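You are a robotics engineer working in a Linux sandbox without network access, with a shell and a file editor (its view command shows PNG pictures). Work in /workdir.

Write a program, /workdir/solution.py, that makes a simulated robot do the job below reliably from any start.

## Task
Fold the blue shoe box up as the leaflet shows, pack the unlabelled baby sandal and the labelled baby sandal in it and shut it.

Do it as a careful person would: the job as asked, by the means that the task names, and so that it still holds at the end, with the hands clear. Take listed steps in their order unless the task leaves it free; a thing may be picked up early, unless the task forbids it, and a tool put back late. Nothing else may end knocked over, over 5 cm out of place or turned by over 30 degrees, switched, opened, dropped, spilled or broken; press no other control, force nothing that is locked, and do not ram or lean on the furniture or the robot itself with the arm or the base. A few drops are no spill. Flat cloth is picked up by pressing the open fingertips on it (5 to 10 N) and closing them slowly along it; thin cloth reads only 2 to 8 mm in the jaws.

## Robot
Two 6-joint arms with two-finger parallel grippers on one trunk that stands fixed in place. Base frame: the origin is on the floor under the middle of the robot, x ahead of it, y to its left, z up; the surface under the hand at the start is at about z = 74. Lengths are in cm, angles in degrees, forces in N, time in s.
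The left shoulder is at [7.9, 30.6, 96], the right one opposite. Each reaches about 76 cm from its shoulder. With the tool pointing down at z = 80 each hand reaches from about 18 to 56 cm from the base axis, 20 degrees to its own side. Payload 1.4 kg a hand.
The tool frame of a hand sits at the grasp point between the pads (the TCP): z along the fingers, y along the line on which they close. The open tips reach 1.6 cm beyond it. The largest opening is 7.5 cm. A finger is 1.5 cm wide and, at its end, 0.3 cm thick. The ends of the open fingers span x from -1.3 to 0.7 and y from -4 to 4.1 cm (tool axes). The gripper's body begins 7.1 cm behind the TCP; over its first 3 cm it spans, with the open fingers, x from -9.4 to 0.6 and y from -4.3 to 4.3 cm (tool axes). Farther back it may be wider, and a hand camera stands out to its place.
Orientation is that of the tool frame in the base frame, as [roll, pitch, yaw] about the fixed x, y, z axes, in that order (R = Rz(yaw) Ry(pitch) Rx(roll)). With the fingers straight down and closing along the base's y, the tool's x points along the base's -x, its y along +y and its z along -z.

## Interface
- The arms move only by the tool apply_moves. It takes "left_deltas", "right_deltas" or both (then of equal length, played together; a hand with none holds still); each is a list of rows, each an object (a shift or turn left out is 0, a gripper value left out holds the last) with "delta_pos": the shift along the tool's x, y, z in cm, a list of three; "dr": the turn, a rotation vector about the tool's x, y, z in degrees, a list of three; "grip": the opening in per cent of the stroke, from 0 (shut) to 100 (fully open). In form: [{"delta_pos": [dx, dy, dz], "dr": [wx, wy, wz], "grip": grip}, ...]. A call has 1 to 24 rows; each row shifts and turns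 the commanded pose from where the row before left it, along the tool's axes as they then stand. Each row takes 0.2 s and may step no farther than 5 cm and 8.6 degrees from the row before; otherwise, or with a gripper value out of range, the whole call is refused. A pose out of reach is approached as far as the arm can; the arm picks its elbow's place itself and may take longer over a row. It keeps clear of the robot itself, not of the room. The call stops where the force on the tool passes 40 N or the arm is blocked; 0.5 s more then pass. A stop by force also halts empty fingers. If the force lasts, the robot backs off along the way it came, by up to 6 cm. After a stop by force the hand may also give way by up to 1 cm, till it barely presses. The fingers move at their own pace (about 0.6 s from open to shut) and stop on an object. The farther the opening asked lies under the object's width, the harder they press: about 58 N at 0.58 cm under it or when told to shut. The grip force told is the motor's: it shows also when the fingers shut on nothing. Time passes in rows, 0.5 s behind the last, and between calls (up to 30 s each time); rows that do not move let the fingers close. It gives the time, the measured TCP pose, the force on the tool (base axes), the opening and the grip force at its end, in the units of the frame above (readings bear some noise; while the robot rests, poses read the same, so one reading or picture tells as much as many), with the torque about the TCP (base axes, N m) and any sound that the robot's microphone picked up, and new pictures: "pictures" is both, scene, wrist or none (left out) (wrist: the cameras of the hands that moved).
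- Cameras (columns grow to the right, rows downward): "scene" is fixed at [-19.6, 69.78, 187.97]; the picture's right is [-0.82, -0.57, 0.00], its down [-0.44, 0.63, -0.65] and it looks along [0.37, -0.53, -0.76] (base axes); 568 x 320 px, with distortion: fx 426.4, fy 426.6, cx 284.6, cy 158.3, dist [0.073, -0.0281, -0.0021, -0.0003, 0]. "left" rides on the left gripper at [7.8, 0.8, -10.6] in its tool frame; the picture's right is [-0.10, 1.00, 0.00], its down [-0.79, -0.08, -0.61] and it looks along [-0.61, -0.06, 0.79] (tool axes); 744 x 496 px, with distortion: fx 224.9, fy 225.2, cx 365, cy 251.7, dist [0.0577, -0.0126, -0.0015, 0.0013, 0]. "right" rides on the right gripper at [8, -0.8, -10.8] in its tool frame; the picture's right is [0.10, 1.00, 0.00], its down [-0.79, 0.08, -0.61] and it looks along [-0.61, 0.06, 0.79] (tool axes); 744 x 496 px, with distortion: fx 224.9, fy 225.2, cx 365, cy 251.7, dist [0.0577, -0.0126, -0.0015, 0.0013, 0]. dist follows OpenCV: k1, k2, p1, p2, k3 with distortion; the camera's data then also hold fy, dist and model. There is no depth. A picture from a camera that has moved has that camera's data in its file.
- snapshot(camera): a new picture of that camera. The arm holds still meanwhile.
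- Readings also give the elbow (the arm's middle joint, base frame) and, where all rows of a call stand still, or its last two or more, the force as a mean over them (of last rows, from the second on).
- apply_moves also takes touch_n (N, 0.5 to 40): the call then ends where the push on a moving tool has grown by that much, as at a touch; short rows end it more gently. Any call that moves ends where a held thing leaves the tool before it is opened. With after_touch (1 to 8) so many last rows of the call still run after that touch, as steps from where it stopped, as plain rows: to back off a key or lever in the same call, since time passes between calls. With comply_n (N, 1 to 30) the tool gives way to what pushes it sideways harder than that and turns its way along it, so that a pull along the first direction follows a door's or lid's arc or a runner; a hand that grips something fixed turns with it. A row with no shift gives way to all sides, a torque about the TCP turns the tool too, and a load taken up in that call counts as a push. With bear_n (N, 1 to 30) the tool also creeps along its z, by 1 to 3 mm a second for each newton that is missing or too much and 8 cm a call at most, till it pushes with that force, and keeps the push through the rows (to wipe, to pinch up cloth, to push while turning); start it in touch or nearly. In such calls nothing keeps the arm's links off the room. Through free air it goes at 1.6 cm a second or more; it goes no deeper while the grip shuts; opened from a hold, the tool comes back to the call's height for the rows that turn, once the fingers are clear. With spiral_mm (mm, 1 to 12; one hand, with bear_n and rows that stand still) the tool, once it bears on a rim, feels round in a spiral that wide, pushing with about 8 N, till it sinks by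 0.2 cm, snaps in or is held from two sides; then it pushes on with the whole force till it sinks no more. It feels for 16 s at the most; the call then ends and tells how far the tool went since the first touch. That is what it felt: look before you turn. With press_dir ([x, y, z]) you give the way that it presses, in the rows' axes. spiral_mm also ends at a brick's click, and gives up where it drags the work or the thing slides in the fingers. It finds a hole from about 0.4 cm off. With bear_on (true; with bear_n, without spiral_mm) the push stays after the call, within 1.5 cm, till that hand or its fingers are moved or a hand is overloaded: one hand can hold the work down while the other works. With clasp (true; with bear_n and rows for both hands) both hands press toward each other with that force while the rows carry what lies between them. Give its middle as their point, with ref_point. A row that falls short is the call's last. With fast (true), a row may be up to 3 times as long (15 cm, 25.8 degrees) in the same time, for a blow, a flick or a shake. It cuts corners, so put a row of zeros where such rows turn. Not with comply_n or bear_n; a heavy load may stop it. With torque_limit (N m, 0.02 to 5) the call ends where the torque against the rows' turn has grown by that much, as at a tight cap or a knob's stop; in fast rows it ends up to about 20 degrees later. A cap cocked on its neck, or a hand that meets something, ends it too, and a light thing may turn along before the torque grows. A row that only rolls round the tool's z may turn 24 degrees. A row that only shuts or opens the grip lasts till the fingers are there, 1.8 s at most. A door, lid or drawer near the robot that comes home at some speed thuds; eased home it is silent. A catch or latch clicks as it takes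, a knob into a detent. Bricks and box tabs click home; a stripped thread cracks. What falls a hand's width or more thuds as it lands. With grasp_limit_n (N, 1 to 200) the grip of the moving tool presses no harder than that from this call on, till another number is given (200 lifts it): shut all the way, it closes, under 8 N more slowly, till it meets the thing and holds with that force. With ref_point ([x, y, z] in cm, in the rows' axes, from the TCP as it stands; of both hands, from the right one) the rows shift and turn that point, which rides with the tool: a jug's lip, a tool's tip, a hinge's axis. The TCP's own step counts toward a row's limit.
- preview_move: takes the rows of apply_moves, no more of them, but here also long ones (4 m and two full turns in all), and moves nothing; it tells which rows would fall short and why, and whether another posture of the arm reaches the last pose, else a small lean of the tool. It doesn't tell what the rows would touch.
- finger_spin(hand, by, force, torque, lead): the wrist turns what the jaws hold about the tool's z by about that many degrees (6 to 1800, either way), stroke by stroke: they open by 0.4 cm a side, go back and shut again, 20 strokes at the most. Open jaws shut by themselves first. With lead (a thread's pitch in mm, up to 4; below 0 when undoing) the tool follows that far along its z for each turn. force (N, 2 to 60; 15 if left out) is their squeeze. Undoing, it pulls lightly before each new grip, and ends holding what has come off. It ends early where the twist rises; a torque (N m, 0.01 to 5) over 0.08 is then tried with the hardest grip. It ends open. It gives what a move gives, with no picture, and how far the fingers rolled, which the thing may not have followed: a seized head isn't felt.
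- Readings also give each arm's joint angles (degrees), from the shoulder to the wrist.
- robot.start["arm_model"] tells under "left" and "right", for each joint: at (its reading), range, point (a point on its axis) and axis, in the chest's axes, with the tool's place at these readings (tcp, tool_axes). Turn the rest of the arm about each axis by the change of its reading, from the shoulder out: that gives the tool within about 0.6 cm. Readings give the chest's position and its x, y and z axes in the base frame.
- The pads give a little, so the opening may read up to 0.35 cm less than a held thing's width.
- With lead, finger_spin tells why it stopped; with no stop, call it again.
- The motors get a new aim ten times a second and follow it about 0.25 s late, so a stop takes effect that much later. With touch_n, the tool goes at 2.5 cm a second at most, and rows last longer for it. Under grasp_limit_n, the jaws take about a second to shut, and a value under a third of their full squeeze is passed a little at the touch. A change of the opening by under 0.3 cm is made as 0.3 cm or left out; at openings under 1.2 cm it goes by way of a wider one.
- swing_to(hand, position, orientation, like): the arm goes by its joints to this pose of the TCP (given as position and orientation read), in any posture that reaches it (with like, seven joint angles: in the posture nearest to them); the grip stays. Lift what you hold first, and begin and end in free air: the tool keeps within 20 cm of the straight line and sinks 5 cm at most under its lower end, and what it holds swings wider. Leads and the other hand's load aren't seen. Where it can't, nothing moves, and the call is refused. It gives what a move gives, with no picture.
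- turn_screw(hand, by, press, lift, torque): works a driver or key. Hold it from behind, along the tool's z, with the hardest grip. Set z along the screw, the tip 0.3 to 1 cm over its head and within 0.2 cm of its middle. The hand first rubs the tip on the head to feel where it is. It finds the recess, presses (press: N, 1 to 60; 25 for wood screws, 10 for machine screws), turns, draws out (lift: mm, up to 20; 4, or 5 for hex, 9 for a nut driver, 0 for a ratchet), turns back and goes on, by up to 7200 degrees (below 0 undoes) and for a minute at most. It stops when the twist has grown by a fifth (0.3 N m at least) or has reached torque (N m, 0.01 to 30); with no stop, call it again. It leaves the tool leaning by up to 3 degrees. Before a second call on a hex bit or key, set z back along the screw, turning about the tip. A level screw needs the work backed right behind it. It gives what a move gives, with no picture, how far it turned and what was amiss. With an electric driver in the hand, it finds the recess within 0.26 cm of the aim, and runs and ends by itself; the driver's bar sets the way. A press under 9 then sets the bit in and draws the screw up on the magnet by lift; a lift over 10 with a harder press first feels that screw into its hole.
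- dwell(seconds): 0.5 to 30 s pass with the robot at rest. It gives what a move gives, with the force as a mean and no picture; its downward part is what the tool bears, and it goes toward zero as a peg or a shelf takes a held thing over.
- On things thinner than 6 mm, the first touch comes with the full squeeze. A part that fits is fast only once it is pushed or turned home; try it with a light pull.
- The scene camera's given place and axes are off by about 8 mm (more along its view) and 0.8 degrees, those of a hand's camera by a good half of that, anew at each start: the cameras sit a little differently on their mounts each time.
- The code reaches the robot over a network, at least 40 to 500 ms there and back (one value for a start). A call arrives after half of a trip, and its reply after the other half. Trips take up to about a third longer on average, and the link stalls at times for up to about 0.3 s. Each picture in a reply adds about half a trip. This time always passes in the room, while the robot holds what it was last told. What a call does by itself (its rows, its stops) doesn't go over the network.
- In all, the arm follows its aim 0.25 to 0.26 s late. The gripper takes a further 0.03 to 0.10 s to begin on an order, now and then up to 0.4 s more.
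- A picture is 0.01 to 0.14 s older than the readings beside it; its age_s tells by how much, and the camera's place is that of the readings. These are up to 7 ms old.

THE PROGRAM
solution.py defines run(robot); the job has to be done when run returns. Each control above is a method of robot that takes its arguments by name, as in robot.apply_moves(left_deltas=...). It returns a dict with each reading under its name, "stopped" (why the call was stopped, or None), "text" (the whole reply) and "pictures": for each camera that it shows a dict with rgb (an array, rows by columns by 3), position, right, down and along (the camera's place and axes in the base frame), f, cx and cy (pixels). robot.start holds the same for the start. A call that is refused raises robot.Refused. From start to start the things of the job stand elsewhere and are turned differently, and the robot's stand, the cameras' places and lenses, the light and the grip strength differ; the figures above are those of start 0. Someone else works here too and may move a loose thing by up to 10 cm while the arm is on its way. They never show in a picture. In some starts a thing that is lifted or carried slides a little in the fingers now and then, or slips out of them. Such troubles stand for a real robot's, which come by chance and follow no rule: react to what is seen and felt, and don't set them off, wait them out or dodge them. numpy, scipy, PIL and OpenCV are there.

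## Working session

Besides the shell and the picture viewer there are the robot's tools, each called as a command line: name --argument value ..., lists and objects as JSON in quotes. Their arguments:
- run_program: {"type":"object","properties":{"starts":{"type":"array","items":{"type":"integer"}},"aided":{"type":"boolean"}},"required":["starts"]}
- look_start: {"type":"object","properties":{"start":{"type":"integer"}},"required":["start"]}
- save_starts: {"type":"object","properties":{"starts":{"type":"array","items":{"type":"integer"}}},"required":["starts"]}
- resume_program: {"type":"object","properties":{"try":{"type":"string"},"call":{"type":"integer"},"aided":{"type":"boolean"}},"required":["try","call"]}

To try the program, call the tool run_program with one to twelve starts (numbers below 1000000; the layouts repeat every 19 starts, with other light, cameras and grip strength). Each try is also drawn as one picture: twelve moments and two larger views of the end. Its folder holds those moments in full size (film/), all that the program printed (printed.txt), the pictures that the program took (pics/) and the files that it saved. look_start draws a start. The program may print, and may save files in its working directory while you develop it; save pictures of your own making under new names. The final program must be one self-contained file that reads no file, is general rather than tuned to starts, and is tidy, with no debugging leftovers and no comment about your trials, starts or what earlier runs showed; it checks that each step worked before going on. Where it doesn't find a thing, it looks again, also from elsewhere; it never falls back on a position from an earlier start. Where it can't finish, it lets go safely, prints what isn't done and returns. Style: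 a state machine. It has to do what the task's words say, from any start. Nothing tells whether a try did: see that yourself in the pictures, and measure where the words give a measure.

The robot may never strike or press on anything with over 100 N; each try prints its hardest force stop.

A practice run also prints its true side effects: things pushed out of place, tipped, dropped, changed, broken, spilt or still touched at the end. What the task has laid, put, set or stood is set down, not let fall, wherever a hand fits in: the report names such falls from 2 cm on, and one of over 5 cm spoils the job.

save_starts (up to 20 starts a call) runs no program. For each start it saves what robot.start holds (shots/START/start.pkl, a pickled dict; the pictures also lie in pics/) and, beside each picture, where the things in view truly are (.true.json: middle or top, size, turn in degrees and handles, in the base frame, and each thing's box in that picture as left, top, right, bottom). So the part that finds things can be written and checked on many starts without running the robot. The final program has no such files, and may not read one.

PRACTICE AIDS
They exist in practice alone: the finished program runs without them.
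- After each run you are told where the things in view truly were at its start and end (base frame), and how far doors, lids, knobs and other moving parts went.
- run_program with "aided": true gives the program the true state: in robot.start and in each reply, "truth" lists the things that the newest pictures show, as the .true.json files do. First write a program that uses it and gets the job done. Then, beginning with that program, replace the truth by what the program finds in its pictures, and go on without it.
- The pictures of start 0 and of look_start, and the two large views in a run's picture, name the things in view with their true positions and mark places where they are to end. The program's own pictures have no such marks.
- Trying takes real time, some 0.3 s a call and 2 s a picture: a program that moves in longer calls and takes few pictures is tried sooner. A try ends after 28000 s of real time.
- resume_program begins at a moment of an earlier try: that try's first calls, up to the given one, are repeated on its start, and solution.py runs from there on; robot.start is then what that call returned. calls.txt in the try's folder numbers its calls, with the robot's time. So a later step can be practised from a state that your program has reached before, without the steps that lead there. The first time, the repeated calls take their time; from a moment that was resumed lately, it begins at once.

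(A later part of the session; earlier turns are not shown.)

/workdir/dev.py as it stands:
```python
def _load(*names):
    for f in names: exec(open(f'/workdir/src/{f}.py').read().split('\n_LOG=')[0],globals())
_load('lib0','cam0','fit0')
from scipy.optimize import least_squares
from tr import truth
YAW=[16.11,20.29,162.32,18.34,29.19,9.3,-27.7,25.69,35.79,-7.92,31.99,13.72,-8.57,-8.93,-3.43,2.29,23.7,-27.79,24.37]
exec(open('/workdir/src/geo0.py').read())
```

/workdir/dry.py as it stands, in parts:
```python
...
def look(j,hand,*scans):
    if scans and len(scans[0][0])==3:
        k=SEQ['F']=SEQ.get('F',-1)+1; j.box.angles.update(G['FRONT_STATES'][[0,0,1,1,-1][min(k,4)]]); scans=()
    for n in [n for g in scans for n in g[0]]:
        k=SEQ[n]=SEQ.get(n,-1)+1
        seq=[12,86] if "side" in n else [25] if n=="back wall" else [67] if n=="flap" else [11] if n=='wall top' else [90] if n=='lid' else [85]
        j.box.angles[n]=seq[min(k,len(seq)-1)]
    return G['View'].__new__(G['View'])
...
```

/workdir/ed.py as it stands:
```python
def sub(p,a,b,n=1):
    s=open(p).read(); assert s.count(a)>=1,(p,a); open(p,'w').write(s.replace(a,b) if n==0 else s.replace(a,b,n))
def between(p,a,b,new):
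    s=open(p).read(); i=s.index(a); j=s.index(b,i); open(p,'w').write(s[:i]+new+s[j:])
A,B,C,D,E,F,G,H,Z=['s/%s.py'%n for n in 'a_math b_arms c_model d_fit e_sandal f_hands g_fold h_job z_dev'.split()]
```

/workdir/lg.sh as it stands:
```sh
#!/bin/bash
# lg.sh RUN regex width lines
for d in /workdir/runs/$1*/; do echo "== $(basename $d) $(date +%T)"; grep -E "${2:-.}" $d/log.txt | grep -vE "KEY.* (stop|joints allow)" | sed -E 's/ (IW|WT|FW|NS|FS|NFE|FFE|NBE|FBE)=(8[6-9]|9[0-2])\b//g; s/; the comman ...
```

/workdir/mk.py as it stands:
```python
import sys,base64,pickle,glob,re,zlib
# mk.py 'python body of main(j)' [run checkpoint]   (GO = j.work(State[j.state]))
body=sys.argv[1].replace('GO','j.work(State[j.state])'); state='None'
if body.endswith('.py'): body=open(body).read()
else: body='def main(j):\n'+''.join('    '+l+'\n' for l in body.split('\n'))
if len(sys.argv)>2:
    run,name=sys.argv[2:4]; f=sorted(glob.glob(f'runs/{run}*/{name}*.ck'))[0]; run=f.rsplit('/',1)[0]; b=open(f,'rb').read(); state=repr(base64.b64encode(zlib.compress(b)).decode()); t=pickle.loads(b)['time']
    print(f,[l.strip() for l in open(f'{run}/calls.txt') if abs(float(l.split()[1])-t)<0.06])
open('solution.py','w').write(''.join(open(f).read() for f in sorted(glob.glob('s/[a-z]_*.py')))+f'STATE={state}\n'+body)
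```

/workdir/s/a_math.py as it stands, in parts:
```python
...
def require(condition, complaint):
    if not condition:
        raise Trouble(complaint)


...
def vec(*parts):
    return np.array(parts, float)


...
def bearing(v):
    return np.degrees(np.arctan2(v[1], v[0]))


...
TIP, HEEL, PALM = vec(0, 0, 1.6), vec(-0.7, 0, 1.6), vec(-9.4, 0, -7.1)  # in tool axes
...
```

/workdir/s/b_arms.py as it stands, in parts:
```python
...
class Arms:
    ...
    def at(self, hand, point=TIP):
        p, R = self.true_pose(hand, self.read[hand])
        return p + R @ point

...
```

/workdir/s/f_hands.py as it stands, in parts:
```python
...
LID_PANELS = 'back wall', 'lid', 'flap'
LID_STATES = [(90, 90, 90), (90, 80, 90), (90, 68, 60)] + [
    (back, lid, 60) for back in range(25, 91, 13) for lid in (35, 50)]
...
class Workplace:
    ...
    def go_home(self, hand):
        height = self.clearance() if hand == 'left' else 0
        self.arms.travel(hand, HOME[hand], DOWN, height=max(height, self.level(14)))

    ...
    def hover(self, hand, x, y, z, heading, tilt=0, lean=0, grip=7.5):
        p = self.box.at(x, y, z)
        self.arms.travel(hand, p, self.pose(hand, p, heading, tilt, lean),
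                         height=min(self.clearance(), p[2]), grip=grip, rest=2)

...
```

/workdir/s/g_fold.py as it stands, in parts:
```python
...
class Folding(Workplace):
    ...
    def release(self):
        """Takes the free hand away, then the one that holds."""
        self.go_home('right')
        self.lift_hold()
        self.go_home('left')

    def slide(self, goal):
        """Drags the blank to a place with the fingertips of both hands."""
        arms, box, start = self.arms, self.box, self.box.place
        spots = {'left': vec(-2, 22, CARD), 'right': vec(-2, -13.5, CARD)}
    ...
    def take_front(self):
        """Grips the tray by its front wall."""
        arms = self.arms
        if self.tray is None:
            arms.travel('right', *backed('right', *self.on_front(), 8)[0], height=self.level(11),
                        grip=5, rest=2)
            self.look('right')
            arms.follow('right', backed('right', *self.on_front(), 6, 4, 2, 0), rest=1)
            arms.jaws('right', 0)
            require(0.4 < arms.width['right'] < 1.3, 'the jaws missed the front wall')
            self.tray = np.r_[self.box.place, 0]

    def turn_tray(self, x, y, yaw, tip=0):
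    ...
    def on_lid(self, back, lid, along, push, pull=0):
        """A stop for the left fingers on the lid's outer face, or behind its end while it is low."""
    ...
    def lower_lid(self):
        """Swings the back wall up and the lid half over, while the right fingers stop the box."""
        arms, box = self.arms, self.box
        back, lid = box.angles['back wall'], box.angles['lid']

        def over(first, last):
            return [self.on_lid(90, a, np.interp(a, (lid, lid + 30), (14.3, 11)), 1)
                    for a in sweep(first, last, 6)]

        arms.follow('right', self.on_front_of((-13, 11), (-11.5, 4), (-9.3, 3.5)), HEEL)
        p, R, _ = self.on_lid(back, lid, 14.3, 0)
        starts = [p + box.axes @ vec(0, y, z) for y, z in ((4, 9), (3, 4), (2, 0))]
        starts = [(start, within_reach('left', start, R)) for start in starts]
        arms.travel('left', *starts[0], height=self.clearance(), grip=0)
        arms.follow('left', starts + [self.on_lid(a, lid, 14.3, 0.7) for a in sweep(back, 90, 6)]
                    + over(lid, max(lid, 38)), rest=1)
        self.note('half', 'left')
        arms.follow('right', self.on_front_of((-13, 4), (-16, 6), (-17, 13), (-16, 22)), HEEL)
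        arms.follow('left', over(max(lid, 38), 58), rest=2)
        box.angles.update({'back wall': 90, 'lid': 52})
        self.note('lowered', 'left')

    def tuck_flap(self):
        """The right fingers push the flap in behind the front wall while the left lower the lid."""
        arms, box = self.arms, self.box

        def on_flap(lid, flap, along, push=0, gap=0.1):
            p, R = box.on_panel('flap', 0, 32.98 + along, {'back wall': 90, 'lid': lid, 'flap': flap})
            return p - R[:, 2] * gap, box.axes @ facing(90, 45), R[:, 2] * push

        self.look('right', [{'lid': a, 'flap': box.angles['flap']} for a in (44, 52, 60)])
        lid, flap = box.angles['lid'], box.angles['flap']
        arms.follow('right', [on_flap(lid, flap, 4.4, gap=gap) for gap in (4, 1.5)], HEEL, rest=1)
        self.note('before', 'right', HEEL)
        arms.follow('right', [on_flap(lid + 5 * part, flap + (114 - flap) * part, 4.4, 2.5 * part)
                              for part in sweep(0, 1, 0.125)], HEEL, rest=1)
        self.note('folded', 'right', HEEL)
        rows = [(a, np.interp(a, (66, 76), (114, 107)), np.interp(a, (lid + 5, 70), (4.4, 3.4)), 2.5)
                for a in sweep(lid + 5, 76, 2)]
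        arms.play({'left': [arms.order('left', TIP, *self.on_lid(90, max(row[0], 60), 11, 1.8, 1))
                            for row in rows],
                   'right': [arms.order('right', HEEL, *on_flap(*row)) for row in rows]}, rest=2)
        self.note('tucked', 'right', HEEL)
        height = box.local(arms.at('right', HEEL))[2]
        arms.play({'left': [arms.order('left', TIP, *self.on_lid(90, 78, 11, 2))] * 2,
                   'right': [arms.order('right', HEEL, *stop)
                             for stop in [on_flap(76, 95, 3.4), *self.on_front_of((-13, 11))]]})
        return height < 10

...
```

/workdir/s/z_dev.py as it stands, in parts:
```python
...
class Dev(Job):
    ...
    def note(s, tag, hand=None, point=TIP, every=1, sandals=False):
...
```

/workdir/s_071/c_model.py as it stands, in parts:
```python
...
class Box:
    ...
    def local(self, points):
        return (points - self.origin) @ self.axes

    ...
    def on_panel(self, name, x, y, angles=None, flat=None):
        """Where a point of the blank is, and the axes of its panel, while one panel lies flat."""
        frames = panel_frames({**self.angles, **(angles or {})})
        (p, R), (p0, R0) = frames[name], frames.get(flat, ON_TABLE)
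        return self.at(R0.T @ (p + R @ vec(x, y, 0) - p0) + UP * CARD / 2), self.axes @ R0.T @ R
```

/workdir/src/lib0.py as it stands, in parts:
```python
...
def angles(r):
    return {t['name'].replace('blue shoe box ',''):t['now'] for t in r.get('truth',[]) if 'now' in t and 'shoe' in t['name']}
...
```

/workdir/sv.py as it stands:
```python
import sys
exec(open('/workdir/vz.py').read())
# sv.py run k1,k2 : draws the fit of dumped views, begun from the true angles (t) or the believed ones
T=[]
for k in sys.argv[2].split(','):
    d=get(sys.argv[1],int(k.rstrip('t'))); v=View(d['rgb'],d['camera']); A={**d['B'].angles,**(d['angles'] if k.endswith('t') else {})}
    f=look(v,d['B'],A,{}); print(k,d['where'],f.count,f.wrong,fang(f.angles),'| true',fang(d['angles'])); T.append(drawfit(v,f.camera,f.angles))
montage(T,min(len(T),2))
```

```bash
cd /workdir && cat > e1.py <<'EOF'
from ed import *
sub(G,"""over(max(lid, 38), 58), rest=2)
        box.angles.update({'back wall': 90, 'lid': 52})""","""over(max(lid, 38), 51), rest=2)
        box.angles.update({'back wall': 90, 'lid': 52})""")
sub(G,"""        self.look('right', [{'lid': a, 'flap': box.angles['flap']} for a in (44, 52, 60)])
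        lid, flap = box.angles['lid'], box.angles['flap']
""","""        self.look('right')
        _, y, z = box.local(arms.at('left') - box.on_panel('lid', 0, 15.72, {'back wall': 90})[0]
                            + box.origin)
        lid, flap = bearing(vec(z, -y)) + 1.5, min(box.angles['flap'], 68)
        require(40 < lid < 64, 'the lid is not under the fingers')
""")
sub(G,"self.note('before', 'right', HEEL)","self.note('before %.0f %.0f' % (lid, flap), 'right', HEEL)")
sub(G,"(-17, 13), (-16, 22)), HEEL)","(-17, 12), (-16, 19)), HEEL)")
sub(G,"self.on_lid(90, max(row[0], 60), 11, 1.8, 1))","self.on_lid(90, row[0] - 1, 11, 1.8, 1))")
sub(H,"""        self.go_home('left')
        self.hover('right', -6, -8, 17, 50, 10)
        self.look('right', [dict(zip(LID_PANELS, angles)) for angles in LID_STATES])
        self.go_home('right')
""","""        self.go_home('right')
        self.hover('left', -17, 3, 18, 0, 10)
        self.look('left', [dict(zip(LID_PANELS, angles)) for angles in LID_STATES])
        self.go_home('left')
""")
sub(F,"""LID_STATES = [(90, 90, 90), (90, 80, 90), (90, 68, 60)] + [""","""LID_STATES = [(90, 90, 90), (90, 80, 90), (88, 68, 60), (88, 68, 30), (88, 58, 45)] + [""")
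EOF
python3 e1.py; grep -n "def bearing" -A3 s/a_math.py; python3 mk.py 'j.limit=1; GO' 077_start6 shut16; sed -i 's/if scans and len(scans\[0\]\[0\])==3:/if scans and "wall top" in scans[0][0]:/' dry.py; python3 dry.py 6 | tail -8
```

```text
63:def bearing(v):
64-    return np.degrees(np.arctan2(v[1], v[0]))
65-
66-
runs/077_start6/shut16.ck ['389 1020.4 s apply_moves']
lower_lid:1420 < shut:1823 | card 0.0 ('left', 'cyl')
tuck_flap:1439 < shut:1824 | card 0.9 ('right', 'f2up')
tuck_flap:1444 < shut:1824 | card 0.1 ('right', 'f1up')
tuck_flap:1449 < shut:1824 | card 0.1 ('left', 'f2up')
press_lid:1456 < shut:1825 | card 0.1 ('left', 'f1up')
press_lid:1460 < shut:1825 | card 0.1 ('left', 'f2up')
The sandals are packed and the box is shut.
dry ok 19 calls 49 s
```

resume_program --try "077_start6" --call 389 --aided true

```text
start 6: the program ran to its end; ended at 1080 s after 23 calls; force stops 0; side effects: none; picture: runs/084_start6/film.png
truly, at the start (base frame, cm): blue shoe box middle [38.1, -13.6, 74.1], turned -28.0 degrees; unlabelled baby sandal middle [48.8, 32.5, 76.6], turned -41.0 degrees; blue shoe box inside top [38.2, -13.5, 74.2], turned -28.0 degrees; labelled baby sandal middle [43.8, -46.7, 76.6], turned -117.0 degrees; folded child t-shirt middle [40.1, 60.8, 79.1], turned -90.0 degrees; folded child t-shirt middle [40.3, 61.5, 77.1], turned -89.0 degrees; folded child t-shirt middle [39.1, 60.9, 75.0], turned -91.0 degrees; tape dispenser middle [-2.0, -73.0, 99.6], turned -160.0 degrees; blue shoe box inner wall middle [29.0, -30.9, 74.1], turned to -0.0 degrees (shut 90.0, open 0.0); blue shoe box left lid wing middle [40.0, 13.4, 74.1], turned to -0.0 degrees (shut 90.0, open 0.0); blue shoe box wall top middle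 [30.7, -27.8, 74.1], turned to -0.0 degrees (shut 90.0, open 0.0); blue shoe box front wall middle [32.4, -24.6, 74.1], turned to -0.0 degrees (shut 90.0, open 0.0); blue shoe box lid flap middle [54.8, 18.1, 74.1], turned to 0.0 degrees (shut 90.0, open 0.0); blue shoe box right front ear middle [43.2, -29.5, 74.1], turned to -0.0 degrees (shut 90.0, open 0.0); blue shoe box left front ear middle [22.1, -18.4, 74.1], turned to -0.0 degrees (shut 90.0, open 0.0); marker pen middle [-20.0, -65.0, 96.9], turned -70.0 degrees
truly, at the end (base frame, cm): blue shoe box wall top middle [34.3, -18.1, 80.8], turned to 86.3 degrees (shut 90.0, open 0.0); folded child t-shirt middle [40.1, 60.8, 79.1], turned -90.0 degrees; blue shoe box front wall middle [34.2, -18.3, 77.5], turned to 89.6 degrees (shut 90.0, open 0.0); blue shoe box inner wall middle [34.5, -17.8, 77.5], turned to 93.1 degrees (shut 90.0, open 0.0); folded child t-shirt middle [40.3, 61.5, 77.1], turned -89.0 degrees; folded child t-shirt middle [39.1, 60.9, 75.0], turned -91.0 degrees; blue shoe box lid middle [38.7, -9.9, 80.5], turned to 92.7 degrees (shut 90.0, open 0.0); blue shoe box right lid wing middle [45.9, -14.0, 77.8], turned to 88.5 degrees (shut 90.0, open 0.0); blue shoe box right side middle [46.1, -14.4, 77.5], turned to 89.5 degrees (shut 90.0, open 0.0); blue shoe box left lid wing middle [31.2, -6.2, 77.8], turned to 88.5 degrees (shut 90.0, open 0.0); blue shoe box left side middle [30.8, -6.2, 77.5], turned to 89.6 degrees (shut 90.0, open 0.0); blue shoe box back wall middle [42.7, -2.3, 77.5], turned to 89.4 degrees (shut 90.0, open 0.0)
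truly, parts that move: blue shoe box inner wall turns from 90 (shut) to 0 (open) degrees: -0 at the start, -0 to 93.1 on the way, 93.1 at the end; blue shoe box left lid wing turns from 90 (shut) to 0 (open) degrees: -0 at the start, -0 to 88.5 on the way, 88.5 at the end; blue shoe box wall top turns from 90 (shut) to 0 (open) degrees: -0 at the start, -0 to 86.4 on the way, 86.3 at the end; blue shoe box front wall turns from 90 (shut) to 0 (open) degrees: -0 at the start, -0 to 89.6 on the way, 89.6 at the end; blue shoe box lid flap turns from 90 (shut) to 0 (open) degrees: 0 at the start, 0 to 110.1 on the way, 87.5 at the end; blue shoe box right front ear turns from 90 (shut) to 0 (open) degrees: -0 at the start, -0 to -0 on the way, -0 at the end; blue shoe box left front ear turns from 90 (shut) to 0 (open) degrees: -0 at the start, -0 to -0 on the way, -0 at the end; blue shoe box left side turns from 90 (shut) to 0 (open) degrees: 89 at the start, 89 to 89.6 on the way, 89.6 at the end
The sandals are packed and the box is shut.
```

```bash
cd /workdir && ./lg.sh 084 'look|##|STOP|END|HALT|EXC' 170 45 | sed -E 's/ (IW|NW|FWi|FBE|NBE|WT)=-?[0-9]+//g'; python3 sv.py 084 3,4
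```

```text
== 084_start6 11:19:53
look 1 l 1023.2 392/14 e0.8  BW=25 | dA box (39.4 -9.0 -29.4) err (0.3 0.8 1.6)
look 2 r 1030.0 226/24 e1.0   | dA box (39.2 -9.7 -29.3) err (0.1 0.1 1.7)
## half 1043.8 l (-4.5 2.8 14.9) lag (0.4 -0.6 0.6) w 0.0 (38.7 -10.3 -29.0 0.0) FL=68 L=38 BW=90
## lowered 1048.0 l (-4.6 1.0 12.8) lag (0.6 -0.6 0.9) w 0.0 (38.6 -10.5 -29.0 0.0) FL=68 L=53 BW=90
look 3 r 1048.0 294/29 e0.9   | dA  box (38.7 -9.9 -27.1) err (0.1 0.6 1.9)
## before 52 68 1050.5 r (-0.1 -9.1 16.6) lag (0.1 -0.1 -0.3) w 3.99 (38.6 -10.5 -29.0 0.0) FL=68 L=53 BW=90
## folded 1053.6 r (0.0 -5.6 12.4) lag (0.2 0.2 -0.1) w 3.99 (38.6 -10.4 -29.0 0.0) FL=110 L=59 BW=86
## tucked 1057.1 r (-0.2 -7.3 7.8) lag (0.5 0.8 0.5) w 3.99 (38.4 -10.4 -28.0 0.0) FL=108 L=80 BW=88
## pressed 1066.9 l (-4.8 -1.1 6.6) lag (0.4 -0.1 -1.0) w 0.0 (38.5 -10.3 -28.0 0.0) FL=88 L=93 BW=90
look 4 l 1074.8 380/3 e0.7  BW=91 L=90 FL=85 | dA  box (38.8 -9.5 -26.4) err (0.3 0.8 1.6)
END 1079.5 23 calls 0 troubles FL=88 L=93 BW=89
3 look:996<tuck_flap:1432<shut:1824 294 28 FW=91 WT=93 IW=94 BW=86 L=59 FL=69 NS=89 NW=90 NFE=83 NBE=92 FS=90 FWi=91 FFE=84 FBE=90 | true IW=93 NW=88 WT=86 FW=90 FL=68 FFE=90 NFE=90 L=53 NBE=90 FS=90 NS=89 BW=90 FBE=90 FWi=88
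4 look:996<shut:1829 380 3 FW=91 WT=89 IW=90 BW=91 L=90 FL=89 NS=88 NW=83 NFE=88 NBE=87 FS=95 FWi=90 FFE=89 FBE=84 | true IW=93 NW=88 WT=86 FW=90 FL=88 FFE=90 NFE=90 L=93 NBE=92 FS=90 NS=90 BW=89 FBE=90 FWi=88
```

View /workdir/v/a.png

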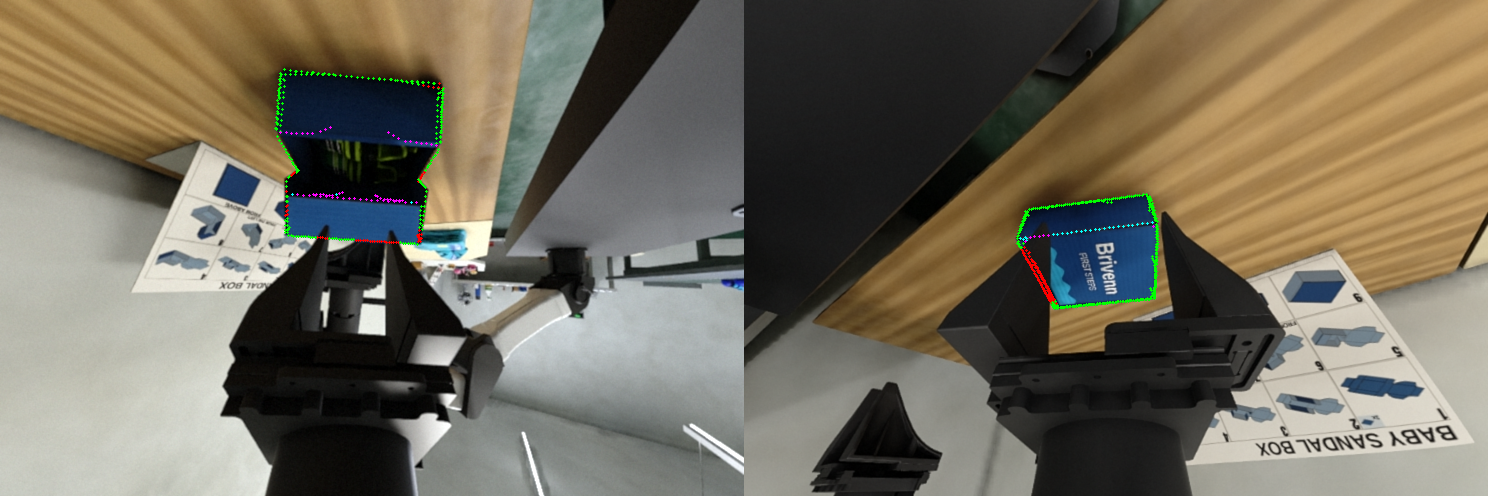

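```bash
cd /workdir && cat > e1.py <<'EOF'
from ed import *
sub(H,"self.hover('left', -17, 3, 18, 0, 10)","self.hover('left', -14, -2, 18, 0, 10)")
sub(G,"flap + (114 - flap) * part","flap + (117 - flap) * part")
sub(G,"(66, 76), (114, 107))","(66, 76), (117, 108))")
EOF
python3 e1.py; python3 mk.py 'j.limit=3; GO'; cp -r s s_084; (for s in 1 3; do timeout 280 python3 dry.py $s | grep -vE "card|joint [0-9]" | tail -6 & done; wait)
```

```text
   set down unlabelled baby sandal [36.  34.  75.8]
   set down labelled baby sandal [ 38.  -52.   75.8]
   set down unlabelled baby sandal [41.  -5.6 76. ]
   set down labelled baby sandal [ 37.5 -11.6  76. ]
The sandals are packed and the box is shut.
dry ok 331 calls 842 s
   set down unlabelled baby sandal [36.  34.  75.8]
   set down labelled baby sandal [ 36.  -52.   75.8]
   set down unlabelled baby sandal [41.  -5.6 76. ]
   set down labelled baby sandal [ 37.5 -11.6  76. ]
The sandals are packed and the box is shut.
dry ok 331 calls 843 s
```

```bash
cd /workdir && ls && wc -l s/*.py solution.py && tail -5 solution.py
```

```text
cal.pkl
dev.py
dry.py
e1.py
ed.py
final.py
fm.py
h2.py
h3.py
hopt.py
kc.pkl
kc.py
kc2.py
kc3.py
kc4.py
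kc5.py
kin_fit.py
lg.sh
m1.py
m2.py
m3.py
mk.py
mont.py
p1.py
p2.py
p3.py
p4.py
p5.py
pics
rf.py
runs
s
s_058
s_071
s_084
sd1.py
shots
solution.py
spheres.pkl
src
start0
sv.py
t.py
t10.py
t11.py
t12.py
t13.py
t14.py
t15.py
t16.py
t17.py
t18.py
t19.py
t2.py
t20.py
t3.py
t4.py
t5.py
t6.py
t7.py
t8.py
t9.py
tr.py
v
vz.py
x1.py
x2.py
x3.py
   168 s/a_math.py
   187 s/b_arms.py
   176 s/c_model.py
   254 s/d_fit.py
    54 s/e_sandal.py
   242 s/f_hands.py
   379 s/g_fold.py
   421 s/h_job.py
   120 s/z_dev.py
  2004 solution.py
  4005 total
        log('!! EXC', traceback.format_exc()[-700:])
        if DRY: raise
STATE=None
def main(j):
    j.limit=3; j.work(State[j.state])
```

run_program --starts '[1,3,4,5]' --aided true

```text
start 1: the program ran to its end; ended at 1042 s after 461 calls; force stops 0; side effects: none; picture: runs/085_start1/film.png
truly, at the start (base frame, cm): blue shoe box middle [40.9, -13.0, 74.1], turned 20.0 degrees; unlabelled baby sandal middle [49.5, 29.9, 76.6], turned 14.0 degrees; blue shoe box inside top [40.9, -12.9, 74.2], turned 20.0 degrees; labelled baby sandal middle [39.4, -45.1, 76.6], turned 100.0 degrees; folded child t-shirt middle [40.1, 60.8, 79.1], turned -90.0 degrees; folded child t-shirt middle [40.3, 61.5, 77.1], turned -89.0 degrees; folded child t-shirt middle [39.1, 60.9, 75.0], turned -91.0 degrees; blue shoe box left side middle [29.7, -17.2, 74.1], turned to -0.0 degrees (shut 90.0, open 0.0); blue shoe box left front ear middle [33.8, -28.2, 74.1], turned to -0.0 degrees (shut 90.0, open 0.0); blue shoe box left back ear middle [25.7, -6.2, 74.1], turned to 0.0 degrees (shut 90.0, open 0.0); blue shoe box front wall middle [45.2, -24.7, 74.1], turned to -0.0 degrees (shut 90.0, open 0.0); blue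 shoe box back wall middle [36.6, -1.4, 74.1], turned to -0.0 degrees (shut 90.0, open 0.0); blue shoe box wall top middle [46.5, -28.1, 74.1], turned to -0.0 degrees (shut 90.0, open 0.0); blue shoe box lid flap middle [28.5, 20.6, 74.1], turned to 0.0 degrees (shut 90.0, open 0.0); blue shoe box inner wall middle [47.7, -31.4, 74.1], turned to -0.0 degrees (shut 90.0, open 0.0); blue shoe box left lid wing middle [22.2, 6.4, 74.1], turned to -0.0 degrees (shut 90.0, open 0.0)
truly, at the end (base frame, cm): blue shoe box wall top middle [39.0, -21.3, 80.8], turned to 78.6 degrees (shut 90.0, open 0.0); blue shoe box front wall middle [38.9, -21.6, 77.5], turned to 89.7 degrees (shut 90.0, open 0.0); blue shoe box inner wall middle [39.1, -21.0, 77.6], turned to 100.7 degrees (shut 90.0, open 0.0); folded child t-shirt middle [40.1, 60.8, 79.1], turned -90.0 degrees; folded child t-shirt middle [40.3, 61.5, 77.1], turned -89.0 degrees; folded child t-shirt middle [39.1, 60.9, 75.0], turned -91.0 degrees; blue shoe box lid middle [42.4, -12.8, 80.5], turned to 92.1 degrees (shut 90.0, open 0.0); blue shoe box left lid wing middle [34.5, -10.0, 77.8], turned to 88.5 degrees (shut 90.0, open 0.0); blue shoe box left side middle [34.2, -10.0, 77.5], turned to 89.5 degrees (shut 90.0, open 0.0); blue shoe box right side middle [50.3, -16.3, 77.5], turned to 89.5 degrees (shut 90.0, open 0.0); blue shoe box left back ear middle [40.1, -2.9, 77.5], turned to 89.6 degrees (shut 90.0, open 0.0); blue shoe box back wall middle [45.5, -4.7, 77.5], turned to 90.0 degrees (shut 90.0, open 0.0)
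truly, parts that move: blue shoe box left side turns from 90 (shut) to 0 (open) degrees: -0 at the start, -0 to 140 on the way, 89.5 at the end; blue shoe box left front ear turns from 90 (shut) to 0 (open) degrees: -0 at the start, -7.5 to 146.7 on the way, 89.6 at the end; blue shoe box left back ear turns from 90 (shut) to 0 (open) degrees: 0 at the start, -7.5 to 147.8 on the way, 89.6 at the end; blue shoe box front wall turns from 90 (shut) to 0 (open) degrees: -0 at the start, -1.6 to 93.2 on the way, 89.7 at the end; blue shoe box back wall turns from 90 (shut) to 0 (open) degrees: -0 at the start, -0.4 to 90.4 on the way, 90 at the end; blue shoe box wall top turns from 90 (shut) to 0 (open) degrees: -0 at the start, -0 to 82.9 on the way, 78.6 at the end; blue shoe box lid flap turns from 90 (shut) to 0 (open) degrees: 0 at the start, -6.9 to 120.3 on the way, 88.2 at the end; blue shoe box inner wall turns from 90 (shut) to 0 (open) degrees: -0 at the start, -0 to 124.6 on the way, 100.7 at the end
shutting the lid: the lid does not stay shut
shutting the lid: the lid does not stay shut
shutting the lid: the lid does not stay shut

start 3: the program ran to its end; ended at 1187 s after 437 calls; force stops 0; side effects: none; picture: runs/085_start3/film.png
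truly, at the start (base frame, cm): blue shoe box middle [51.7, -16.1, 74.1], turned 18.0 degrees; unlabelled baby sandal middle [40.7, 33.8, 76.6], turned -51.0 degrees; blue shoe box inside top [51.6, -16.0, 74.2], turned 18.0 degrees; labelled baby sandal middle [46.1, -45.6, 76.6], turned 119.0 degrees; blue shoe box left side middle [40.3, -19.9, 74.1], turned to -0.0 degrees (shut 90.0, open 0.0); blue shoe box left back ear middle [36.7, -8.7, 74.1], turned to 0.0 degrees (shut 90.0, open 0.0); blue shoe box left front ear middle [44.0, -31.0, 74.1], turned to -0.0 degrees (shut 90.0, open 0.0); blue shoe box back wall middle [47.8, -4.3, 74.1], turned to -0.0 degrees (shut 90.0, open 0.0); blue shoe box front wall middle [55.6, -27.9, 74.1], turned to -0.0 degrees (shut 90.0, open 0.0); blue shoe box left lid wing middle [33.6, 4.0, 74.1], turned to 0.0 degrees (shut 90.0, open 0.0); blue shoe box wall top middle [56.7, -31.3, 74.1], turned to -0.0 degrees (shut 90.0, open 0.0); folded child t-shirt middle [50.1, 60.8, 79.1], turned -90.0 degrees; blue shoe box inner wall middle [57.8, -34.7, 74.1], turned to -0.0 degrees (shut 90.0, open 0.0); blue shoe box lid flap middle [40.4, 17.9, 74.1], turned to 0.0 degrees (shut 90.0, open 0.0); folded child t-shirt middle [50.3, 61.5, 77.1], turned -89.0 degrees; blue shoe box lid middle [44.0, 7.0, 74.1], turned to -0.0 degrees (shut 90.0, open 0.0)
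truly, at the end (base frame, cm): blue shoe box wall top middle [34.9, -17.5, 80.8], turned to 79.2 degrees (shut 90.0, open 0.0); blue shoe box front wall middle [34.8, -17.7, 77.5], turned to 89.7 degrees (shut 90.0, open 0.0); blue shoe box inner wall middle [35.1, -17.2, 77.6], turned to 100.1 degrees (shut 90.0, open 0.0); blue shoe box lid flap middle [35.3, -16.9, 77.7], turned to 88.0 degrees (shut 90.0, open 0.0); folded child t-shirt middle [50.1, 60.8, 79.1], turned -90.0 degrees; folded child t-shirt middle [50.3, 61.5, 77.1], turned -89.0 degrees; folded child t-shirt middle [49.1, 60.9, 75.0], turned -91.0 degrees; blue shoe box lid middle [39.4, -9.2, 80.7], turned to 92.0 degrees (shut 90.0, open 0.0); blue shoe box right lid wing middle [46.5, -13.5, 78.1], turned to 88.5 degrees (shut 90.0, open 0.0); blue shoe box right side middle [46.8, -13.9, 77.5], turned to 89.3 degrees (shut 90.0, open 0.0); blue shoe box left lid wing middle [32.0, -5.6, 78.1], turned to 88.5 degrees (shut 90.0, open 0.0); blue shoe box left side middle [31.5, -5.6, 77.5], turned to 89.3 degrees (shut 90.0, open 0.0); blue shoe box back wall middle [43.5, -1.7, 77.5], turned to 88.6 degrees (shut 90.0, open 0.0)
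truly, parts that move: blue shoe box left side turns from 90 (shut) to 0 (open) degrees: -0 at the start, -5 to 142.8 on the way, 89.3 at the end; blue shoe box left back ear turns from 90 (shut) to 0 (open) degrees: 0 at the start, -13.3 to 146.7 on the way, 90.5 at the end; blue shoe box left front ear turns from 90 (shut) to 0 (open) degrees: -0 at the start, -13.3 to 147.2 on the way, 89.6 at the end; blue shoe box back wall turns from 90 (shut) to 0 (open) degrees: -0 at the start, -0 to 90.4 on the way, 88.6 at the end; blue shoe box front wall turns from 90 (shut) to 0 (open) degrees: -0 at the start, -0.6 to 91.7 on the way, 89.7 at the end; blue shoe box left lid wing turns from 90 (shut) to 0 (open) degrees: 0 at the start, 0 to 144.9 on the way, 88.5 at the end; blue shoe box wall top turns from 90 (shut) to 0 (open) degrees: -0 at the start, -0 to 83 on the way, 79.2 at the end; blue shoe box inner wall turns from 90 (shut) to 0 (open) degrees: -0 at the start, -0.1 to 124 on the way, 100.1 at the end
packing the sandals: the fingers landed on a sandal
shutting the lid: the lid does not stay shut
shutting the lid: the lid does not stay shut

start 4: the program ran to its end; ended at 985 s after 421 calls; force stops 0; side effects: bx l was dropped, not set down; unlabelled baby sandal was let fall 13 cm into its place; picture: runs/085_start4/film.png
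truly, at the start (base frame, cm): blue shoe box middle [39.3, -14.2, 74.1], turned 29.0 degrees; unlabelled baby sandal middle [49.2, 23.1, 76.6], turned 45.0 degrees; blue shoe box inside top [39.3, -14.0, 74.2], turned 29.0 degrees; labelled baby sandal middle [56.4, -47.2, 76.6], turned 165.0 degrees; folded child t-shirt middle [40.1, 60.8, 79.1], turned -90.0 degrees; folded child t-shirt middle [40.3, 61.5, 77.1], turned -89.0 degrees; folded child t-shirt middle [39.1, 60.9, 75.0], turned -91.0 degrees; tape dispenser middle [-2.0, -73.0, 99.6], turned -160.0 degrees; blue shoe box right lid wing middle [36.7, 12.7, 74.1], turned to 0.0 degrees (shut 90.0, open 0.0); blue shoe box lid flap middle [21.8, 17.1, 74.1], turned to 0.0 degrees (shut 90.0, open 0.0); blue shoe box left front ear middle [34.6, -30.2, 74.1], turned to -0.0 degrees (shut 90.0, open 0.0); blue shoe box lid middle [27.5, 7.1, 74.1], turned to -0.0 degrees (shut 90.0, open 0.0); blue shoe box inner wall middle [48.9, -31.3, 74.1], turned to -0.0 degrees (shut 90.0, open 0.0)
truly, at the end (base frame, cm): blue shoe box middle [61.2, -29.5, 74.1], turned 25.0 degrees; unlabelled baby sandal middle [48.9, 24.4, 76.6], turned 98.0 degrees; blue shoe box inside top [61.1, -29.4, 74.2], turned 25.0 degrees; labelled baby sandal middle [56.7, -47.9, 76.6], turned 160.0 degrees; blue shoe box left back ear middle [52.2, -23.8, 77.5], turned to 86.8 degrees (shut 90.0, open 0.0); blue shoe box right back ear middle [62.7, -19.1, 77.5], turned to 88.7 degrees (shut 90.0, open 0.0); blue shoe box left side middle [53.3, -33.2, 77.5], turned to 88.7 degrees (shut 90.0, open 0.0); blue shoe box back wall middle [56.0, -18.3, 74.3], turned to 3.6 degrees (shut 90.0, open 0.0); blue shoe box right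 side middle [69.1, -25.8, 77.5], turned to 88.9 degrees (shut 90.0, open 0.0); blue shoe box wall top middle [64.9, -37.5, 80.8], turned to 79.1 degrees (shut 90.0, open 0.0); blue shoe box inner wall middle [64.8, -37.2, 77.6], turned to 100.1 degrees (shut 90.0, open 0.0); blue shoe box front wall middle [65.0, -37.7, 77.5], turned to 89.7 degrees (shut 90.0, open 0.0); blue shoe box left lid wing middle [43.2, -10.9, 77.9], turned to 86.3 degrees (shut 90.0, open 0.0); blue shoe box lid middle [50.9, -7.5, 75.3], turned to 1.1 degrees (shut 90.0, open 0.0); blue shoe box right lid wing middle [58.5, -3.7, 77.9], turned to 85.0 degrees (shut 90.0, open 0.0); folded child t-shirt middle [40.1, 60.8, 79.1], turned -90.0 degrees
truly, parts that move: blue shoe box right lid wing turns from 90 (shut) to 0 (open) degrees: 0 at the start, 0 to 145.6 on the way, 85 at the end; blue shoe box lid flap turns from 90 (shut) to 0 (open) degrees: 0 at the start, -8.3 to 120.2 on the way, 60.5 at the end; blue shoe box left front ear turns from 90 (shut) to 0 (open) degrees: -0 at the start, -17.3 to 146.8 on the way, 89.6 at the end; blue shoe box lid turns from 90 (shut) to 0 (open) degrees: -0 at the start, -2 to 15.9 on the way, 1.1 at the end; blue shoe box inner wall turns from 90 (shut) to 0 (open) degrees: -0 at the start, -0 to 124.1 on the way, 100.1 at the end; blue shoe box left lid wing turns from 90 (shut) to 0 (open) degrees: -0 at the start, -0 to 145.3 on the way, 86.3 at the end; blue shoe box right back ear turns from 90 (shut) to 0 (open) degrees: 0 at the start, -29.8 to 148.9 on the way, 88.7 at the end; blue shoe box left side turns from 90 (shut) to 0 (open) degrees: -0 at the start, -0 to 144.1 on the way, 88.7 at the end
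packing the sandals: a sandal meets something on its way down
packing the sandals: a sandal meets something on its way down
packing the sandals: the box is not where it was

start 5: the program ran to its end; ended at 947 s after 420 calls; force stops 0; side effects: none; picture: runs/085_start5/film.png
truly, at the start (base frame, cm): blue shoe box middle [47.9, -10.7, 74.1], turned 9.0 degrees; unlabelled baby sandal middle [31.6, 31.7, 76.6], turned 125.0 degrees; blue shoe box inside top [47.9, -10.5, 74.2], turned 9.0 degrees; labelled baby sandal middle [57.0, -44.5, 76.6], turned -97.0 degrees; folded child t-shirt middle [40.1, 60.8, 79.1], turned -90.0 degrees; blue shoe box left front ear middle [38.0, -24.2, 74.1], turned to -0.0 degrees (shut 90.0, open 0.0); blue shoe box left side middle [36.1, -12.6, 74.1], turned to -0.0 degrees (shut 90.0, open 0.0); folded child t-shirt middle [40.3, 61.5, 77.1], turned -89.0 degrees; folded child t-shirt middle [39.1, 60.9, 75.0], turned -91.0 degrees; blue shoe box front wall middle [49.9, -22.9, 74.1], turned to -0.0 degrees (shut 90.0, open 0.0); blue shoe box wall top middle [50.5, -26.5, 74.1], turned to -0.0 degrees (shut 90.0, open 0.0); blue shoe box left back ear middle [34.2, -1.1, 74.1], turned to 0.0 degrees (shut 90.0, open 0.0); blue shoe box inner wall middle [51.1, -30.0, 74.1], turned to -0.0 degrees (shut 90.0, open 0.0); blue shoe box lid flap middle [42.1, 24.7, 74.1], turned to 0.0 degrees (shut 90.0, open 0.0); blue shoe box back wall middle [45.9, 1.5, 74.1], turned to -0.0 degrees (shut 90.0, open 0.0); blue shoe box right front ear middle [61.6, -20.3, 74.1], turned to -0.0 degrees (shut 90.0, open 0.0)
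truly, at the end (base frame, cm): blue shoe box middle [37.6, -14.7, 74.1], turned -18.0 degrees; unlabelled baby sandal middle [39.3, -10.9, 76.9], turned 70.0 degrees; blue shoe box inside top [37.7, -14.6, 74.2], turned -18.0 degrees; labelled baby sandal middle [36.3, -17.8, 76.9], turned -108.0 degrees; blue shoe box wall top middle [34.8, -23.1, 80.8], turned to 77.8 degrees (shut 90.0, open 0.0); blue shoe box front wall middle [34.8, -23.3, 77.5], turned to 89.7 degrees (shut 90.0, open 0.0); blue shoe box inner wall middle [35.0, -22.7, 77.6], turned to 101.5 degrees (shut 90.0, open 0.0); folded child t-shirt middle [40.1, 60.8, 79.1], turned -90.0 degrees; folded child t-shirt middle [40.3, 61.5, 77.1], turned -89.0 degrees; folded child t-shirt middle [39.1, 60.9, 75.0], turned -91.0 degrees; blue shoe box right side middle [45.9, -17.5, 77.5], turned to 88.8 degrees (shut 90.0, open 0.0); blue shoe box left side middle [29.4, -12.0, 77.5], turned to 88.8 degrees (shut 90.0, open 0.0); blue shoe box lid flap middle [45.9, 10.1, 92.0], turned to 62.9 degrees (shut 90.0, open 0.0); blue shoe box left lid wing middle [35.8, 6.5, 85.3], turned to 85.8 degrees (shut 90.0, open 0.0); blue shoe box right back ear middle [45.8, -8.2, 77.5], turned to 89.2 degrees (shut 90.0, open 0.0); blue shoe box lid middle [44.3, 5.3, 83.1], turned to 20.6 degrees (shut 90.0, open 0.0)
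truly, parts that move: blue shoe box left front ear turns from 90 (shut) to 0 (open) degrees: -0 at the start, -18 to 145.4 on the way, 89.6 at the end; blue shoe box left side turns from 90 (shut) to 0 (open) degrees: -0 at the start, -0 to 144.3 on the way, 88.8 at the end; blue shoe box front wall turns from 90 (shut) to 0 (open) degrees: -0 at the start, -2.1 to 91.4 on the way, 89.7 at the end; blue shoe box wall top turns from 90 (shut) to 0 (open) degrees: -0 at the start, -0 to 82.8 on the way, 77.8 at the end; blue shoe box left back ear turns from 90 (shut) to 0 (open) degrees: 0 at the start, -18 to 146 on the way, 86.9 at the end; blue shoe box inner wall turns from 90 (shut) to 0 (open) degrees: -0 at the start, -0 to 124.5 on the way, 101.5 at the end; blue shoe box lid flap turns from 90 (shut) to 0 (open) degrees: 0 at the start, -11.5 to 112.7 on the way, 62.9 at the end; blue shoe box back wall turns from 90 (shut) to 0 (open) degrees: -0 at the start, -1.3 to 74.8 on the way, 25.1 at the end
folding the flap of the lid: the left hand cannot reach its goal
shutting the lid: the lid is not under the fingers
shutting the lid: the left hand cannot reach its goal
```

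```bash
cd /workdir && ./lg.sh 085 'TROUB|STOP|KEY|BAD|END|HALT|EXC' 190 30
```

```text
== 085_start1 12:01:09
!! STOP 585.2 stopped in row 2 (right hand): the held thing left the tool [] roll_front:1324<front:1732
!! STOP 589.2 stopped in row 2 (right hand): the held thing left the tool [] lock_front:1339<front:1736
!! STOP 594.4 stopped in row 6 (right hand): the held thing left the tool [] lock_front:1340<front:1736
!! STOP 598.4 stopped in row 7 (right hand): the held thing left the tool [] lock_front:1340<front:1736
!! KEY 612.9 heard click, click lock_front:1347
## TROUBLE SHUT: the lid does not stay shut 907.5 (42.2 -13.1 -21.0 0.0) BW=90 WT=79 FL=88 IW=101 NW=88 FWi=88 L=92
## TROUBLE SHUT: the lid does not stay shut 975.8 (42.2 -13.1 -21.0 0.0) BW=90 WT=79 FL=88 IW=101 NW=88 FWi=88 L=92
## TROUBLE SHUT: the lid does not stay shut 1042.3 (42.2 -13.2 -21.0 0.0) BW=90 WT=79 FL=88 IW=101 NW=88 FWi=88 L=92
HALT 1042.3 BW=90 WT=79 FL=88 IW=101 NW=88 FWi=88 L=92
== 085_start3 12:01:09
!! STOP 684.0 stopped in row 2 (right hand): the held thing left the tool [] roll_front:1324<front:1732
!! KEY 705.3 heard click, click lock_front:1347
## TROUBLE PACK: the fingers landed on a sandal 922.9 (39.9 -8.8 -30.0 0.0) BW=29 NW=86 WT=80 IW=100 FL=69 FWi=87
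## TROUBLE SHUT: the lid does not stay shut 1102.8 (39.5 -9.4 -30.0 0.0) BW=25 NW=86 WT=79 IW=100 FL=71 FWi=87
## TROUBLE SHUT: the lid does not stay shut 1186.3 (39.2 -9.7 -29.0 0.0) BW=89 NW=88 WT=79 IW=100 FL=88 L=92 FWi=88
HALT 1186.3 BW=89 NW=88 WT=79 IW=100 FL=88 L=92 FWi=88
== 085_start4 12:01:09
!! STOP 618.1 stopped in row 4 (right hand): the held thing left the tool [] lock_front:1339<front:1736
!! STOP 623.1 stopped in row 4 (right hand): the held thing left the tool [] lock_front:1340<front:1736
!! KEY 637.9 heard click, click lock_front:1347
## TROUBLE PACK: a sandal meets something on its way down 844.1 (46.1 -17.5 -14.0 1.0) FWi=86 FL=68 L=3 IW=100 NW=86 WT=80 NBE=83 BW=26
## TROUBLE PACK: a sandal meets something on its way down 907.8 (55.1 -23.1 10.0 0.0) FWi=86 FL=61 L=2 IW=100 NW=86 WT=79 NBE=78 BW=16
!! KEY 980.0 heard thud go_home:1062
look 64 r 984.5 78/184 e0.7 BAD  | dA FWi=6 FL=12 IW=-10 WT=11 NBE=5 BW=16 (61.2 -29.5 25.0 0.0)
## TROUBLE PACK: the box is not where it was 984.5 (61.2 -29.5 25.0 0.0) FWi=85 FL=60 IW=100 NW=86 WT=79 BW=4
HALT 984.5 FWi=85 FL=60 IW=100 NW=86 WT=79 BW=4
== 085_start5 12:01:09
!! STOP 607.4 stopped in row 3 (right hand): the held thing left the tool [] lock_front:1339<front:1736
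!! KEY 624.0 heard click, click lock_front:1347
## TROUBLE FLAP: the left hand cannot reach its goal 765.5 (40.6 -12.4 -19.0 0.0) WT=80 IW=100 BW=19 NW=87 L=18 FWi=87
## TROUBLE SHUT: the lid is not under the fingers 926.4 (38.2 -13.5 -21.0 0.0) WT=78 IW=102 FL=63 BW=75 NW=86 L=49 FWi=87
## TROUBLE SHUT: the left hand cannot reach its goal 946.5 (37.6 -14.7 -18.0 0.0) WT=78 IW=102 FL=63 BW=25 NW=86 L=21 FWi=87
HALT 946.5 WT=78 IW=102 FL=63 BW=25 NW=86 L=21 FWi=87
```

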